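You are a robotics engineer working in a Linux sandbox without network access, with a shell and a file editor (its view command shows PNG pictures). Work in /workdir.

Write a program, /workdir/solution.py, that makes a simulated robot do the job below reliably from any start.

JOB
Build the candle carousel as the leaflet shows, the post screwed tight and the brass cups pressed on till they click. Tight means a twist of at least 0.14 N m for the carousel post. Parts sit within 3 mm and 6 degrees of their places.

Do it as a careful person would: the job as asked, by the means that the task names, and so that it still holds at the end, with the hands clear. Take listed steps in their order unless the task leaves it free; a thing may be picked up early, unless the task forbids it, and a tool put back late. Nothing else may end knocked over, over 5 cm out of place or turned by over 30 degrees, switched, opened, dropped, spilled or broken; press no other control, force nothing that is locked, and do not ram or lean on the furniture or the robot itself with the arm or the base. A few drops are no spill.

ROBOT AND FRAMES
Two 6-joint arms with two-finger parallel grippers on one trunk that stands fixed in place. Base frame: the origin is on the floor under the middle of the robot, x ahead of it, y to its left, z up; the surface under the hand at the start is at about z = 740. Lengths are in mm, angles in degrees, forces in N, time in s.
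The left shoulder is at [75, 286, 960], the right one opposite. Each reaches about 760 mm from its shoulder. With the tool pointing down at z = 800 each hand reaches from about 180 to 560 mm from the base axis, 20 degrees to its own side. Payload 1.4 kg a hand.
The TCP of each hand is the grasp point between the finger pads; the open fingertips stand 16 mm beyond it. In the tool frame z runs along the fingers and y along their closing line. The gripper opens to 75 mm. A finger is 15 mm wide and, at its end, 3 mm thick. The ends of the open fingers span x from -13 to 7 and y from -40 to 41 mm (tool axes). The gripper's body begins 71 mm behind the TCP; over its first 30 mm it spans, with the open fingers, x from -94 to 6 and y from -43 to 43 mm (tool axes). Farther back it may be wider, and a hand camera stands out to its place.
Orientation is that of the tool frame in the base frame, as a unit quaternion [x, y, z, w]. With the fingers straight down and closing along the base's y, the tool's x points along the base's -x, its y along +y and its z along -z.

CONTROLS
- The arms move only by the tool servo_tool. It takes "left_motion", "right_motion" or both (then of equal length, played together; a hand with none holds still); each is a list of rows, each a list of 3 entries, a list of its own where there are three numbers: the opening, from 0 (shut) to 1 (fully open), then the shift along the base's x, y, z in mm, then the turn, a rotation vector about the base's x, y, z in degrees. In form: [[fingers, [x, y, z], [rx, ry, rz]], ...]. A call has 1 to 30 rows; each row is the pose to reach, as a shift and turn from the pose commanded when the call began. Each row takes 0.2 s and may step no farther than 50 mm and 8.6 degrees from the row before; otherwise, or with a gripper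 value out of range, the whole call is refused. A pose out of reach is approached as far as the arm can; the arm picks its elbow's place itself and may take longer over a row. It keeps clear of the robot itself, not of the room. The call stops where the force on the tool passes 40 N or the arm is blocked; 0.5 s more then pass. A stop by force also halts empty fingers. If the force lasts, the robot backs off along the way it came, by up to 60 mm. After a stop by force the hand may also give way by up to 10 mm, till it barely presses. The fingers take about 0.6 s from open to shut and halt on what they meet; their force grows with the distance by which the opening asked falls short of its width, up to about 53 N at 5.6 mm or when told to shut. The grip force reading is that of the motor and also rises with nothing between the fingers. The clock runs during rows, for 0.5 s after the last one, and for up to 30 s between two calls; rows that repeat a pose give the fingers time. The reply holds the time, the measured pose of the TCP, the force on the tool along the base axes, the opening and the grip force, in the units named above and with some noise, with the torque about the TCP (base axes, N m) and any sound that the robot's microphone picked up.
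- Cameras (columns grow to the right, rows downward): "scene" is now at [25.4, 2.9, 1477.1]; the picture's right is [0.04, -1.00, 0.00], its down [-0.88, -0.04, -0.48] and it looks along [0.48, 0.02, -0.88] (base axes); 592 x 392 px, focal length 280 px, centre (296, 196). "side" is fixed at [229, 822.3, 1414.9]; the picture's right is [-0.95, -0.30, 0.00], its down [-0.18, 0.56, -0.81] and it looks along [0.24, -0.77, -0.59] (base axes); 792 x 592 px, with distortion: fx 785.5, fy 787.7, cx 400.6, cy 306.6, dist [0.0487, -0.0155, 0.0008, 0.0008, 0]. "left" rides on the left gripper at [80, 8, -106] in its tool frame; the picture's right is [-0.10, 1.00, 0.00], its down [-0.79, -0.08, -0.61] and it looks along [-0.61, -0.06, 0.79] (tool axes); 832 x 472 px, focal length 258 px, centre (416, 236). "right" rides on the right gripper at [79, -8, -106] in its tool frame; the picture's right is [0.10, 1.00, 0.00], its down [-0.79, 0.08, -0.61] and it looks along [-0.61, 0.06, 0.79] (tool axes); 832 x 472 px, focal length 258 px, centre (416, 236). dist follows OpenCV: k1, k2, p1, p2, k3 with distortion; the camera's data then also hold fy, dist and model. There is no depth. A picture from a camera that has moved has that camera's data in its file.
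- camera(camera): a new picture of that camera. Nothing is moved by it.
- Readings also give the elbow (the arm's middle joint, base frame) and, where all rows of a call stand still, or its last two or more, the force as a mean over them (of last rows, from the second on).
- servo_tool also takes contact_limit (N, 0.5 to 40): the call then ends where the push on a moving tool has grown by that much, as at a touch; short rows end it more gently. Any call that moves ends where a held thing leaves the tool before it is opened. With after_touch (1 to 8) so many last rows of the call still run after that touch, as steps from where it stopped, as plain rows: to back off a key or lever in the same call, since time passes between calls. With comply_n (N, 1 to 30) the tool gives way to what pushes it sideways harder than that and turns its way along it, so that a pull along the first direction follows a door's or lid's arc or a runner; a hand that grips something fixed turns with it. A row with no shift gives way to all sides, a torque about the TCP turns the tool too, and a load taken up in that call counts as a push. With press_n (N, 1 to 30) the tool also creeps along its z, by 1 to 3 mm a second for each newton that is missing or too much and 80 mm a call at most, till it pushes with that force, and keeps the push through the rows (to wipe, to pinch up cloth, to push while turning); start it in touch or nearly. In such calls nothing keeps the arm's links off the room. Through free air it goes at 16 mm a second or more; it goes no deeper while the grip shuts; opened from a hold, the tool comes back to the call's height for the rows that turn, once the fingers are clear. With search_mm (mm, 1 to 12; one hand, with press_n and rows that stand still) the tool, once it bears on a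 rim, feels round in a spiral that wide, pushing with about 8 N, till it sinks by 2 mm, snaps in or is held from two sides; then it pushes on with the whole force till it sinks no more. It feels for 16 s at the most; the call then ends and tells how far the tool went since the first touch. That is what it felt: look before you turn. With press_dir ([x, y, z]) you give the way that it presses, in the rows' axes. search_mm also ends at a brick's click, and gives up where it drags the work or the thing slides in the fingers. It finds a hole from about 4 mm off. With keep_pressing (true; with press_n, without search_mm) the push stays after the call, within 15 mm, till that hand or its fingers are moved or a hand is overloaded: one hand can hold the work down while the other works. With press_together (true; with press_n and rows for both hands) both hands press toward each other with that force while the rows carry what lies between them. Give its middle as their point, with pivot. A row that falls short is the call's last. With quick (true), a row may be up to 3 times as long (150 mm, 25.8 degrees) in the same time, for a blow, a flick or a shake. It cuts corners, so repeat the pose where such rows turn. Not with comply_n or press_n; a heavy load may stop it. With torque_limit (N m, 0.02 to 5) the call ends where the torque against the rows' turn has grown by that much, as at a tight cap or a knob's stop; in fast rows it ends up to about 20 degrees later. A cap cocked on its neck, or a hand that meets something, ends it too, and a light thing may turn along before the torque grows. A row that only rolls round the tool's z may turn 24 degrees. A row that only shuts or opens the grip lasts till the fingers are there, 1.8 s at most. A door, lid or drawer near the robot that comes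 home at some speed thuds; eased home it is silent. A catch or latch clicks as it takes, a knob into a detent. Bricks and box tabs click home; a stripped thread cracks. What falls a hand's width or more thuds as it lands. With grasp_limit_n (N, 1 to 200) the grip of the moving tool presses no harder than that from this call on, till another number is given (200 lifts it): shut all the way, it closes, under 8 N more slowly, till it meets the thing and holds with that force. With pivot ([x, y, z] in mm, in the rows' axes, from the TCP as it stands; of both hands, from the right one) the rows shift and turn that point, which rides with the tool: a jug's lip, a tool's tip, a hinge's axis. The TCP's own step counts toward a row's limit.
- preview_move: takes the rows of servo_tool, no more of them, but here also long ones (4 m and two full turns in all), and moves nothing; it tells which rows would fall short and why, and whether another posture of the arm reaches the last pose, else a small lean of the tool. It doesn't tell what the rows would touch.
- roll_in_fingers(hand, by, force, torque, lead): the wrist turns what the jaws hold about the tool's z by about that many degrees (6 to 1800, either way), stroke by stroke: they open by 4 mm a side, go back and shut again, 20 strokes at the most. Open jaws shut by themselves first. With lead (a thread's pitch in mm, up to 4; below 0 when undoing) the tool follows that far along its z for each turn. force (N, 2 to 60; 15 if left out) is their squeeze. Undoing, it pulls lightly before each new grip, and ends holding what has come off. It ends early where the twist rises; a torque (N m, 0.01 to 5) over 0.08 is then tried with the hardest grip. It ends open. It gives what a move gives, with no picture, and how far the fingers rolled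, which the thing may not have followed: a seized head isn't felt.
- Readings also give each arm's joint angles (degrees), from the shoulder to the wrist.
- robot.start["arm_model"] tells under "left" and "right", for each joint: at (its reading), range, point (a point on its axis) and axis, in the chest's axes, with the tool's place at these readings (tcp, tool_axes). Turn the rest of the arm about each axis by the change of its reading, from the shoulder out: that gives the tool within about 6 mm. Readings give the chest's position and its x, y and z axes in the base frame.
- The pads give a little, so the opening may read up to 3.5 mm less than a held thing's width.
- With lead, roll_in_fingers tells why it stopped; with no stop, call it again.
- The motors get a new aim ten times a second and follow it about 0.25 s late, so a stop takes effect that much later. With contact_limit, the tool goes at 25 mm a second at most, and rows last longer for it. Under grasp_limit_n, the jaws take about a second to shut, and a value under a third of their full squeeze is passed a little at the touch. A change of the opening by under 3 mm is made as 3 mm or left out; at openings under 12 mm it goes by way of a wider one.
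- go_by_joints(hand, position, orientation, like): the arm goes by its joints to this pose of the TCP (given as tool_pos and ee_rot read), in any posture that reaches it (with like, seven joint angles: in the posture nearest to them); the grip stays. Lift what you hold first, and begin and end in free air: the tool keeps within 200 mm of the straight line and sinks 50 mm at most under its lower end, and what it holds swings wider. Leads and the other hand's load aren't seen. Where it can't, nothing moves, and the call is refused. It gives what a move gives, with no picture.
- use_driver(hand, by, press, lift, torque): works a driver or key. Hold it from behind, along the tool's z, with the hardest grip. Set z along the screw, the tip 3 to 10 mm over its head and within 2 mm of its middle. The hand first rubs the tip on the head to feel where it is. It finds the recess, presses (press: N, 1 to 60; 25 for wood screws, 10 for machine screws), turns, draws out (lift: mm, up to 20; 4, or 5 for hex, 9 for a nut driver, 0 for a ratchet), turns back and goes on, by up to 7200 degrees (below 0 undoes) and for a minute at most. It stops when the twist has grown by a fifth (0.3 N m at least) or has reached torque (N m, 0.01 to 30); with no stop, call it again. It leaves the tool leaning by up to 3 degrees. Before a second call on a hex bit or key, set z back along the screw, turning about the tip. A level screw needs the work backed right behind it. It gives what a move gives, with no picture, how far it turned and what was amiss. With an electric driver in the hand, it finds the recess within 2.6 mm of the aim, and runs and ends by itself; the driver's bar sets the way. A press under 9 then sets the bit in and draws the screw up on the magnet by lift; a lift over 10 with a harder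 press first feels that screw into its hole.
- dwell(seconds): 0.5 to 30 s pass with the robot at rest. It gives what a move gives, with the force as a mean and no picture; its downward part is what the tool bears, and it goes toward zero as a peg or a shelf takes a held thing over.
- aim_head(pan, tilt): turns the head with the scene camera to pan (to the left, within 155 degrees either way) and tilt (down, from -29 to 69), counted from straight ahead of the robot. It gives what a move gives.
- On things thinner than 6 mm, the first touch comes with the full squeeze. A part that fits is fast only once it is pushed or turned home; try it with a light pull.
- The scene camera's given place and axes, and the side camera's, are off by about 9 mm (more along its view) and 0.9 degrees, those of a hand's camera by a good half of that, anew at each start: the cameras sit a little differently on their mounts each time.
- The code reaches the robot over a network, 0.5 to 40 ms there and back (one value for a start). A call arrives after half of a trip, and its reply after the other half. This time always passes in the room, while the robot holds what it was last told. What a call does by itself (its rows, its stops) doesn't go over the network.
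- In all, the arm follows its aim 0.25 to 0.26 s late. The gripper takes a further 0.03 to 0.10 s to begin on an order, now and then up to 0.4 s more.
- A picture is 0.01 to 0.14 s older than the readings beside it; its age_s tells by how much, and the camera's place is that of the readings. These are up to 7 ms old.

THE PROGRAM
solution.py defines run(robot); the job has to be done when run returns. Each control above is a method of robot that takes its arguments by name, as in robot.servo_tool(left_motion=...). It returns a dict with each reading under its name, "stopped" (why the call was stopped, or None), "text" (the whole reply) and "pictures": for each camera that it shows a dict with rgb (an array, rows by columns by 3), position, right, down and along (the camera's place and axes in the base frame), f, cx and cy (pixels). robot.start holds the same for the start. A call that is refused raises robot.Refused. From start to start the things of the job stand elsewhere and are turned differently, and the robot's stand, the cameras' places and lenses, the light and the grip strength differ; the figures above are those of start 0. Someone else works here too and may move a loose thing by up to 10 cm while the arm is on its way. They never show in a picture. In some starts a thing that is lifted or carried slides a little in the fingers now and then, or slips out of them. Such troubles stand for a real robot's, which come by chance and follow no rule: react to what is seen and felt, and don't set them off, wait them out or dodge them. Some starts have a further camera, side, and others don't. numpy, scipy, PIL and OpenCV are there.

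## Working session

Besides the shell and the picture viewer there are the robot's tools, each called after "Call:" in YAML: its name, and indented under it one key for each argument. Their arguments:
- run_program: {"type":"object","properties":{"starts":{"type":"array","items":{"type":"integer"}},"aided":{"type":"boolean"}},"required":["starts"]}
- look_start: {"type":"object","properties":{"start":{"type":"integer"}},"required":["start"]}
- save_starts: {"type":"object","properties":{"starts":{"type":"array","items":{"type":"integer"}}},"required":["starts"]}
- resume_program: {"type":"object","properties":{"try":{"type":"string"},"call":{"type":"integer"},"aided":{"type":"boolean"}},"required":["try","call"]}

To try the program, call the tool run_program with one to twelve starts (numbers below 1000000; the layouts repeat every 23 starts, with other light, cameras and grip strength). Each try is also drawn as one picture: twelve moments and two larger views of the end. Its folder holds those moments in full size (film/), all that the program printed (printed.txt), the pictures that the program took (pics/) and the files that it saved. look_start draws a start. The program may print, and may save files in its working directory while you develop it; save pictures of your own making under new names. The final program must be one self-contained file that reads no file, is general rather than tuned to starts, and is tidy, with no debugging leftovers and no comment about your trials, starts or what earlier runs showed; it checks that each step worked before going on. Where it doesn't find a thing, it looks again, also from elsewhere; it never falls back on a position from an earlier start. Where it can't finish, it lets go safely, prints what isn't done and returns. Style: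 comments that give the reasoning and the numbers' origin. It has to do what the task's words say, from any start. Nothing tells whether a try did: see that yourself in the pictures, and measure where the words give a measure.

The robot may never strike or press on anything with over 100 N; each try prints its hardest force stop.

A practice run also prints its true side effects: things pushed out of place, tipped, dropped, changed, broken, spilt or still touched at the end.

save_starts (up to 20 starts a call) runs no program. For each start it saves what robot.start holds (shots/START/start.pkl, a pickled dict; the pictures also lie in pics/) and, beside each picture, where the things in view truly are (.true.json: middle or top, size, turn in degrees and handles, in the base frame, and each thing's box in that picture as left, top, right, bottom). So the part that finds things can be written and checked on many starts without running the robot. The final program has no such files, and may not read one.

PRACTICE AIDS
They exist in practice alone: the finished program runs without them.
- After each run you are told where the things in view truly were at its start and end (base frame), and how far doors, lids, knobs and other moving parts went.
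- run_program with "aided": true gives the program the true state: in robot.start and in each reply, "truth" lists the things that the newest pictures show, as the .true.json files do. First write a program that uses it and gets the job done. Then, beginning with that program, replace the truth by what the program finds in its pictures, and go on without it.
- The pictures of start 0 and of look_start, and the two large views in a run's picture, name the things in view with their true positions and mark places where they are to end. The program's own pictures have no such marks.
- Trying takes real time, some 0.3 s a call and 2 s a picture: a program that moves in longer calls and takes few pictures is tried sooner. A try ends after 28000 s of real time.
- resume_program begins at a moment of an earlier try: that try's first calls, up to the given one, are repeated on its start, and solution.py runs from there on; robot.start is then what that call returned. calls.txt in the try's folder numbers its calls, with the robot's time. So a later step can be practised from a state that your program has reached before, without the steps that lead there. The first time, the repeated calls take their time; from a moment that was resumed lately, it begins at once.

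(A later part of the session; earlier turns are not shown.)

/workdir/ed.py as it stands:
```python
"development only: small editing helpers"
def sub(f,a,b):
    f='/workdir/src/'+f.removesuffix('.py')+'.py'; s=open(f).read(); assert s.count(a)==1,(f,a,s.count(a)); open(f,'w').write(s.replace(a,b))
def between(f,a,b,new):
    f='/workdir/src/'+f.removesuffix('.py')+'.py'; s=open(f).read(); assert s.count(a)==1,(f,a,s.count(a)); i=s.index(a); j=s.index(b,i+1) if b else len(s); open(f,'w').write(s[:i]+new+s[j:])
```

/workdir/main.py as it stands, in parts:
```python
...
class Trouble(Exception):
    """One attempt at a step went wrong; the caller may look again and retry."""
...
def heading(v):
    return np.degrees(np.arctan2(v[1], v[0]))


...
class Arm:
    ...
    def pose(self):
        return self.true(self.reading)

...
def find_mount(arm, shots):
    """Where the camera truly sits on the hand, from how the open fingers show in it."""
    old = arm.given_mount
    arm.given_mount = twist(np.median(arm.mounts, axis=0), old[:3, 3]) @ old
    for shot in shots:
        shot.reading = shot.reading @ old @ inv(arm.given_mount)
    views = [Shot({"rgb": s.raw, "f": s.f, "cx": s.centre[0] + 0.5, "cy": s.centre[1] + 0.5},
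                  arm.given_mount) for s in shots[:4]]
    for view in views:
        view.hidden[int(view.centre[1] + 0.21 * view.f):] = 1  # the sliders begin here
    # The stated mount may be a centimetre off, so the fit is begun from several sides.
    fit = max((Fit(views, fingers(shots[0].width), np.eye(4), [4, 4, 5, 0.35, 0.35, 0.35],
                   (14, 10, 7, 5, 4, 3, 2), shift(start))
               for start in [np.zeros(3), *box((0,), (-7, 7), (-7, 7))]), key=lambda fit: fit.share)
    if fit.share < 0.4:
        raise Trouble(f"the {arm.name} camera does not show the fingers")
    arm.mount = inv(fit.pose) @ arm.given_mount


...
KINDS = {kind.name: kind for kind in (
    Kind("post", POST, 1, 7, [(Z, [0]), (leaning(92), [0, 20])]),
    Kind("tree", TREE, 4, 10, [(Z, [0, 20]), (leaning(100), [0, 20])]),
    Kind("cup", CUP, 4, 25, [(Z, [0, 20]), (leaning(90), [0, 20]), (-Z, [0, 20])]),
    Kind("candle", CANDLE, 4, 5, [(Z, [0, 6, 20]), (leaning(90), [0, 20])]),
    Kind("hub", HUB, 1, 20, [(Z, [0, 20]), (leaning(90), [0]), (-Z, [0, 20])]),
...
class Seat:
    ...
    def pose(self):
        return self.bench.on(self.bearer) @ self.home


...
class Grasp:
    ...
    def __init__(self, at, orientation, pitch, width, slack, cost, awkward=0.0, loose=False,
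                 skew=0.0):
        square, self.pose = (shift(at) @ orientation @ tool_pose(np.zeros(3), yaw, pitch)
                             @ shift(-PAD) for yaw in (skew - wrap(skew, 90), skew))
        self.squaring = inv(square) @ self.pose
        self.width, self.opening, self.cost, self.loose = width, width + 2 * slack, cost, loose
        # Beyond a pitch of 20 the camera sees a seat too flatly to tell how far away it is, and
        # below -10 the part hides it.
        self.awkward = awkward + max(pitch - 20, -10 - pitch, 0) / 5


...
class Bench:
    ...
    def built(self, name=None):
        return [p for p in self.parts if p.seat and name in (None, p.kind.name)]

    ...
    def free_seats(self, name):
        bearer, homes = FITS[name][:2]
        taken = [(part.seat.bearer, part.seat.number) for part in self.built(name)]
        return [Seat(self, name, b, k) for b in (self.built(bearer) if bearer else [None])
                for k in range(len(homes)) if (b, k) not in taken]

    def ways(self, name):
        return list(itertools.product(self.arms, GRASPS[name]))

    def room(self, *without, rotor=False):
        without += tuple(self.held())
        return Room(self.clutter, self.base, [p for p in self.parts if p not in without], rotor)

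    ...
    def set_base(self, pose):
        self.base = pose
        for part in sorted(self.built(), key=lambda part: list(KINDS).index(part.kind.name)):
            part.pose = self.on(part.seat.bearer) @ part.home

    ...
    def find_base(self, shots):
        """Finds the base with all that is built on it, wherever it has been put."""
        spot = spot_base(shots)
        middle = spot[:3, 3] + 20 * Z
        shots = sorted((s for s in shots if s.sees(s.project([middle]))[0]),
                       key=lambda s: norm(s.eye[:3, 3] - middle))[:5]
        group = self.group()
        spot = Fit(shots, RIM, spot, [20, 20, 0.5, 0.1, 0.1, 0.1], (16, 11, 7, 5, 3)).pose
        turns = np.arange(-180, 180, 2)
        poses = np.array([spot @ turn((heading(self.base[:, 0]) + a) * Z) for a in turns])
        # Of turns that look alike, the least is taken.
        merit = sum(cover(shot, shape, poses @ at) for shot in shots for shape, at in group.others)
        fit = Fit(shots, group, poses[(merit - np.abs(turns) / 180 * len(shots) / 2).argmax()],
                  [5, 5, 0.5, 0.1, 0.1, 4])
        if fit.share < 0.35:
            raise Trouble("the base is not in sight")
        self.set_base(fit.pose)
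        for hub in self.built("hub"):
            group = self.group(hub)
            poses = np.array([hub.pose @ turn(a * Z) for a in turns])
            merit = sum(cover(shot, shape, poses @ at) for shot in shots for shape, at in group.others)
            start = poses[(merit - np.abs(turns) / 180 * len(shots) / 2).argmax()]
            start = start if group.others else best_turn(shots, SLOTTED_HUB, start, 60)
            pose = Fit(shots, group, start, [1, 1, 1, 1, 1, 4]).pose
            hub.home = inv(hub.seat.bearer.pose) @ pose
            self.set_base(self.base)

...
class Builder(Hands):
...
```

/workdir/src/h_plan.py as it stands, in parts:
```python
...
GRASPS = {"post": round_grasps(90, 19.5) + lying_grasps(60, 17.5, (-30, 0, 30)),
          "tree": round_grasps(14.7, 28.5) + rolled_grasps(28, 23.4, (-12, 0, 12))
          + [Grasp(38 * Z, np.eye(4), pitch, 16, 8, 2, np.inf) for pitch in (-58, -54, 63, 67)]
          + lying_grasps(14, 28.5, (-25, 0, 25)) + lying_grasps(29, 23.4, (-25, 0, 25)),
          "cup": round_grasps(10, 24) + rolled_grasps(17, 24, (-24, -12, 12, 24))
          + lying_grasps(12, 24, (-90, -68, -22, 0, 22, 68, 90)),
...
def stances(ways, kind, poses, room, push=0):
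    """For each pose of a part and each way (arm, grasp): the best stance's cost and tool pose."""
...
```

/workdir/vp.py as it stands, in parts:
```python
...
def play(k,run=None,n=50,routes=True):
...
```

```bash
cd /workdir && sleep 560; cat o1.txt o2.txt
```

```text
0 [448  -3] trr2=4.0 trl3=4.1 trr2=5.2 trr7>7.4 trl3=4.7 cur7>4.9 cur19>13.0 cul0>7.3 car6=4.5 v4l4>9.2 v5l78>13.0 v1l349>14.6 v5l4=4.9 v0r15>8.4 v0r4=5.1 T-80 v1r15>6.8 v3l21>12.3 v3r16>9.7 v3r5=6.8 v2l16>18.0 v2r15>14.2 v2l9=11.4 234s
1 [449  -6] por7>4.7 trl2=4.2 trr2=5.0 trl7=6.4 cur6=4.6 car6=4.7 v2l76>12.8 v2l4=4.9 v5l5=6.9 v3l22>11.1 v3r15>8.0 v3r4=5.5 T80 v4l4=4.4 v1r17>10.3 v1l5=6.8 v0l21>14.8 v0r9=11.3 134s
2 [ 451 -103] trr2=5.3 cur6=4.7 v1l20>8.9 v1r3=4.3 v2r14>9.6 v2r16>7.2 T30 v3l20>8.8 v3r2=4.0 v5l15>9.2 v5r2=5.8 v4l127>13.5 v4r4=4.1 T120 v0l23>12.1 v0l21>8.6 v0r3=5.3 121s
12 [450 151] pol7>4.7 trl2=4.3 trl2=4.4 trr5>4.8 cur6=4.6 cul6=4.8 car27>4.3 car4>4.4 v0l23>11.1 v0r15>6.4 v1l19>8.5 v1l2=4.7 T-30 v3l22>9.1 v3r15>6.3 T-60 v2l77>11.4 136s
13 [ 449 -102] por7>4.7 trr7>6.1 cur22>9.1 v0l20>6.3 v2l9>5.2 v4l9>6.1 v5l10>6.9 v5r2=4.2 T40 v1l23>9.2 v1r15>5.9 T60 v3l107>11.0 106s
14 [442  48] trl2=4.4 trr2=5.2 trr7>7.5 trl3=4.4 cur7>4.9 cur22>8.9 car27>4.3 car27>4.6 v0l22>9.6 v0r15>6.8 v0l4=4.1 T50 v1r15>12.7 v1l4=4.0 T60 v2l21>9.5 v2r15>6.8 v2l4=4.0 T60 v3l21>9.3 v3r15>6.8 v3l4=4.0 T50 v4l15>9.8 v4r15>7.0 v4l4=4.2 108s
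15 [400 -37] trr6=5.7 trr1>6.8 cur30>7.8 cur1>6.5 hul22>8.6 v5l1=6.0 v0l21>8.4 v0r15>5.6 v1r13>9.7 v1r15>6.6 T-100 v4l9>5.6 v2l23>12.3 v2r15>9.0 v2r3>6.1 145s
```

```bash
cd /workdir && cat > e1.py <<'EOF'
from ed import *
sub('j_handle','''        if fit.share < 0.4:
            raise Trouble("the base is not where it was")
        self.set_base(fit.pose)
''','''        if fit.count > 40:  # a hand that leans over the rotor doesn't have the base in view
            if fit.share < 0.4:
                raise Trouble("the base is not where it was")
            self.set_base(fit.pose)
''')
sub('j_handle','''            if fit.share < 0.35:
                raise Trouble(f"the {bearer.kind.name} is not where it was")
''','''            if fit.share < 0.35 and fit.count > 20:  # the hub may hide all of the post
                raise Trouble(f"the {bearer.kind.name} is not where it was")
''')
sub('h_plan','''        self.awkward = awkward + max(pitch - 20, -10 - pitch, 0) / 5
''','''        beyond = max(pitch - 20, -10 - pitch, 0)
        self.awkward = awkward + beyond / 5 + (beyond / 12) ** 2
''')
EOF
python e1.py; sleep 500; cat o1.txt o2.txt
```

```text
0 [448  -3] trr2=4.0 trl3=4.1 trr2=5.2 trr7>7.4 trl3=4.7 cur7>4.9 cur19>13.0 cul0>7.3 car6=4.5 v4l4>9.2 v5l78>13.0 v1l349>14.6 v5l4=4.9 v0r15>8.4 v0r4=5.1 T-80 v1r15>6.8 v3l21>12.3 v3r16>9.7 v3r5=6.8 v2l16>18.0 v2r15>14.2 v2l9=11.4 234s
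1 [449  -6] por7>4.7 trl2=4.2 trr2=5.0 trl7=6.4 cur6=4.6 car6=4.7 v2l76>12.8 v2l4=4.9 v5l5=6.9 v3l22>11.1 v3r15>8.0 v3r4=5.5 T80 v4l4=4.4 v1r17>10.3 v1l5=6.8 v0l21>14.8 v0r9=11.3 134s
2 [ 451 -103] trr2=5.3 cur6=4.7 v1l20>8.9 v1r3=4.3 v2r14>9.6 v2r16>7.2 T30 v3l20>8.8 v3r2=4.0 v5l15>9.2 v5r2=5.8 v4l127>13.5 v4r4=4.1 T120 v0l23>12.1 v0l21>8.6 v0r3=5.3 121s
3 [383 -40] trr2=4.6 cur6=4.7 v4r791>11.6 v5l3>6.1 v2l587>10.2 T-50 v1l13>10.2 v1r16>6.9 v1r4=4.0 T-60 v3l7>7.2 T-60 v0l22>9.0 v0r9>5.4 114s
4 [441  53] por6=4.4 S-33,0 trr4>4.8 trr2=5.6 trr6>6.6 cur4>4.4 cur8>5.7 car26>4.3 car26>4.4 v0r286>12.3 v0r15>5.8 v1l21>9.2 v1r15>6.6 v1l3=4.0 v2l15>10.0 v2r15>7.2 v2l2=4.5 T90 v5l15>8.6 v5r15>5.6 v3l107>10.8 112s
5 [430   2] por7>4.7 S-31,0 trr2=5.0 trr3=5.2 trl7=6.4 cur6=4.6 cur25>7.9 v3l78>11.1 v5l4=5.0 v4l13>9.5 v4r15>6.6 v4r4=4.0 T50 v0r16>14.2 v0l4=4.5 T60 v2l23>11.4 v2r16>8.0 v2l4=4.5 T60 v1l23>11.3 v1r16>8.1 v1l4=4.7 143s
6 [437 -97] S-33,0 trr2=4.8 cur6=4.7 cur7>5.0 v0r15>5.2 v2l259>13.9 v1l22>8.6 v1r15>5.3 v5l9>6.3 v4l108>11.9 v4r2=4.6 T100 v2l20>7.1 v3l107>11.2 104s
12 [450 151] pol7>4.7 trl2=4.3 trl2=4.4 trr5>4.8 cur6=4.6 cul6=4.8 car27>4.3 car4>4.4 v0l23>11.1 v0r15>6.4 v1l19>8.5 v1l2=4.7 T-30 v3l22>9.1 v3r15>6.3 T-60 v2l77>11.4 136s
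13 [ 449 -102] por7>4.7 trr7>6.1 cur22>9.1 v0l20>6.3 v2l9>5.2 v4l9>6.1 v5l10>6.9 v5r2=4.2 T40 v1l23>9.2 v1r15>5.9 T60 v3l107>11.0 106s
14 [442  48] trl2=4.4 trr2=5.2 trr7>7.5 trl3=4.4 cur7>4.9 cur22>8.9 car27>4.3 car27>4.6 v0l22>9.6 v0r15>6.8 v0l4=4.1 T50 v1r15>12.7 v1l4=4.0 T60 v2l21>9.5 v2r15>6.8 v2l4=4.0 T60 v3l21>9.3 v3r15>6.8 v3l4=4.0 T50 v4l15>9.8 v4r15>7.0 v4l4=4.2 108s
15 [400 -37] trr6=5.7 trr1>6.8 cur30>7.8 cur1>6.5 hul22>8.6 v5l1=6.0 v0l21>8.4 v0r15>5.6 v1r13>9.7 v1r15>6.6 T-100 v4l9>5.6 v2l23>12.3 v2r15>9.0 v2r3>6.1 145s
16 [ 448 -103] por7>4.7 trr3=4.2 cur6=4.6 cur8>5.7 v0r13>8.3 v2r112>12.7 v5l348>15.2 v1r20>10.5 v1r7>6.0 T60 v5l21>8.3 v5l10>5.3 T60 v0r15>5.3 T50 v3l10>5.5 T60 v4l54>11.3 105s
17 [465  44] por6=4.4 S-33,0 trr2=4.0 trl5>4.9 trr26>9.2 trl3=4.1 trr23>11.1 trr2=5.4 cur8>5.8 car27>4.3 car5>4.9 v5l4=4.1 T50 v2l4=4.1 T60 v1l14>7.7 v1l4=4.1 T60 v0l23>10.0 v0r15>6.8 v0l4=4.0 T60 v4l348>14.8 v4r20>7.2 v4l4=4.1 75s
18 [448  -6] por7>4.7 trr2=5.2 trr5>6.5 trl3=4.4 cul7>5.8 v2l17>11.3 v4l4=5.2 v0l19>8.4 v0r4=4.6 T-60 v2r15>6.8 v2r4=4.0 T-60 v1l21>9.6 v1r16>7.0 v1r4=4.0 T-60 v3l15>9.8 v3r15>6.9 v3r4=4.0 104s
19 [312  40] S33,0 trr2=4.3 cur30>8.7 v1l21>8.8 v1l15>5.9 v5l15>5.9 v2l78>11.4 v0l80>11.6 T30 v3l79>11.4 93s
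20 [402 -45] por6=4.5 trr2=4.2 trr2=5.4 v0l22>8.0 v0r15>4.9 v4l4=4.9 v2r20>10.4 v2r15>6.7 T-100 v1l17>7.5 v3l7>8.7 v3r2=5.8 111s
21 [465  45] por6=4.4 S-33,0 trr2=4.0 trr4>5.4 trr2=5.6 trl8>8.6 trl3=4.4 cul6=5.1 car27>4.3 car4>4.7 v4l4=4.2 T50 v1l14>7.7 v1l4=4.1 T50 v2l3>6.2 v5l15>15.5 v5r10=12.6 T120 v0l16>7.9 v0l4=4.1 84s
```

```bash
cd /workdir && sleep 420; tail -n 5 o1.txt; tail -n 1 o2.txt; pgrep -f vp.py
```

```text
5 [430   2] por7>4.7 S-31,0 trr2=5.0 trr3=5.2 trl7=6.4 cur6=4.6 cur25>7.9 v3l78>11.1 v5l4=5.0 v4l13>9.5 v4r15>6.6 v4r4=4.0 T50 v0r16>14.2 v0l4=4.5 T60 v2l23>11.4 v2r16>8.0 v2l4=4.5 T60 v1l23>11.3 v1r16>8.1 v1l4=4.7 143s
6 [437 -97] S-33,0 trr2=4.8 cur6=4.7 cur7>5.0 v0r15>5.2 v2l259>13.9 v1l22>8.6 v1r15>5.3 v5l9>6.3 v4l108>11.9 v4r2=4.6 T100 v2l20>7.1 v3l107>11.2 104s
7 [437  41] S-21,11 trr4>5.2 trr4>6.4 trl3=4.3 trr7=6.5 cur6=4.6 cur6>4.7 car27>4.3 car6=4.5 v3r21>9.4 v1l21>10.5 v1l7>7.4 v1l4=4.0 v3r9=11.4 v0l14>10.6 v0r15>6.8 v0l4=4.1 T-40 v5l14>9.7 v5r15>6.8 v5l4=4.2 v4l15>12.1 v4r15>9.6 v4r5=6.7 T-120 v2l15>9.7 v2r15>7.1 v2l4=4.2 154s
8 [ 452 -100] trr6>7.6 trr2=5.2 cur6=4.7 v2l348>14.4 v2r17>7.0 v0r14>8.0 v0r4=4.1 T40 v1l20>9.3 v1r15>6.8 v1r4=4.1 v3l2>14.1 v3r9=11.2 v5l8>13.9 v5r9=11.3 v4l7>17.3 v4r10=14.3 131s
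9 [433  -4] por6=4.6 trr3=5.0 trr2=5.1 trr5>7.5 trl2=5.4 v2r106>13.3 v0l13>9.7 v0r15>6.7 v0l4=4.1 v1r21>9.7 v1r15>7.2 v1l4=4.4 T40 v5l13>10.0 v5r15>6.9 v5l4=4.2 v3l22>16.2 v3r9=11.1 v4l258>20.5 v4r15>14.3 v4l9=11.4 223s
22 [407 -24] trr6>7.8 trl2=5.4 cul7>5.0 v5l4=4.2 v1l20>7.0 v4l8>6.8 T-30 v0l20>7.5 v2l16>18.5 v2l22>15.0 v2r9=11.3 93s
25079
```

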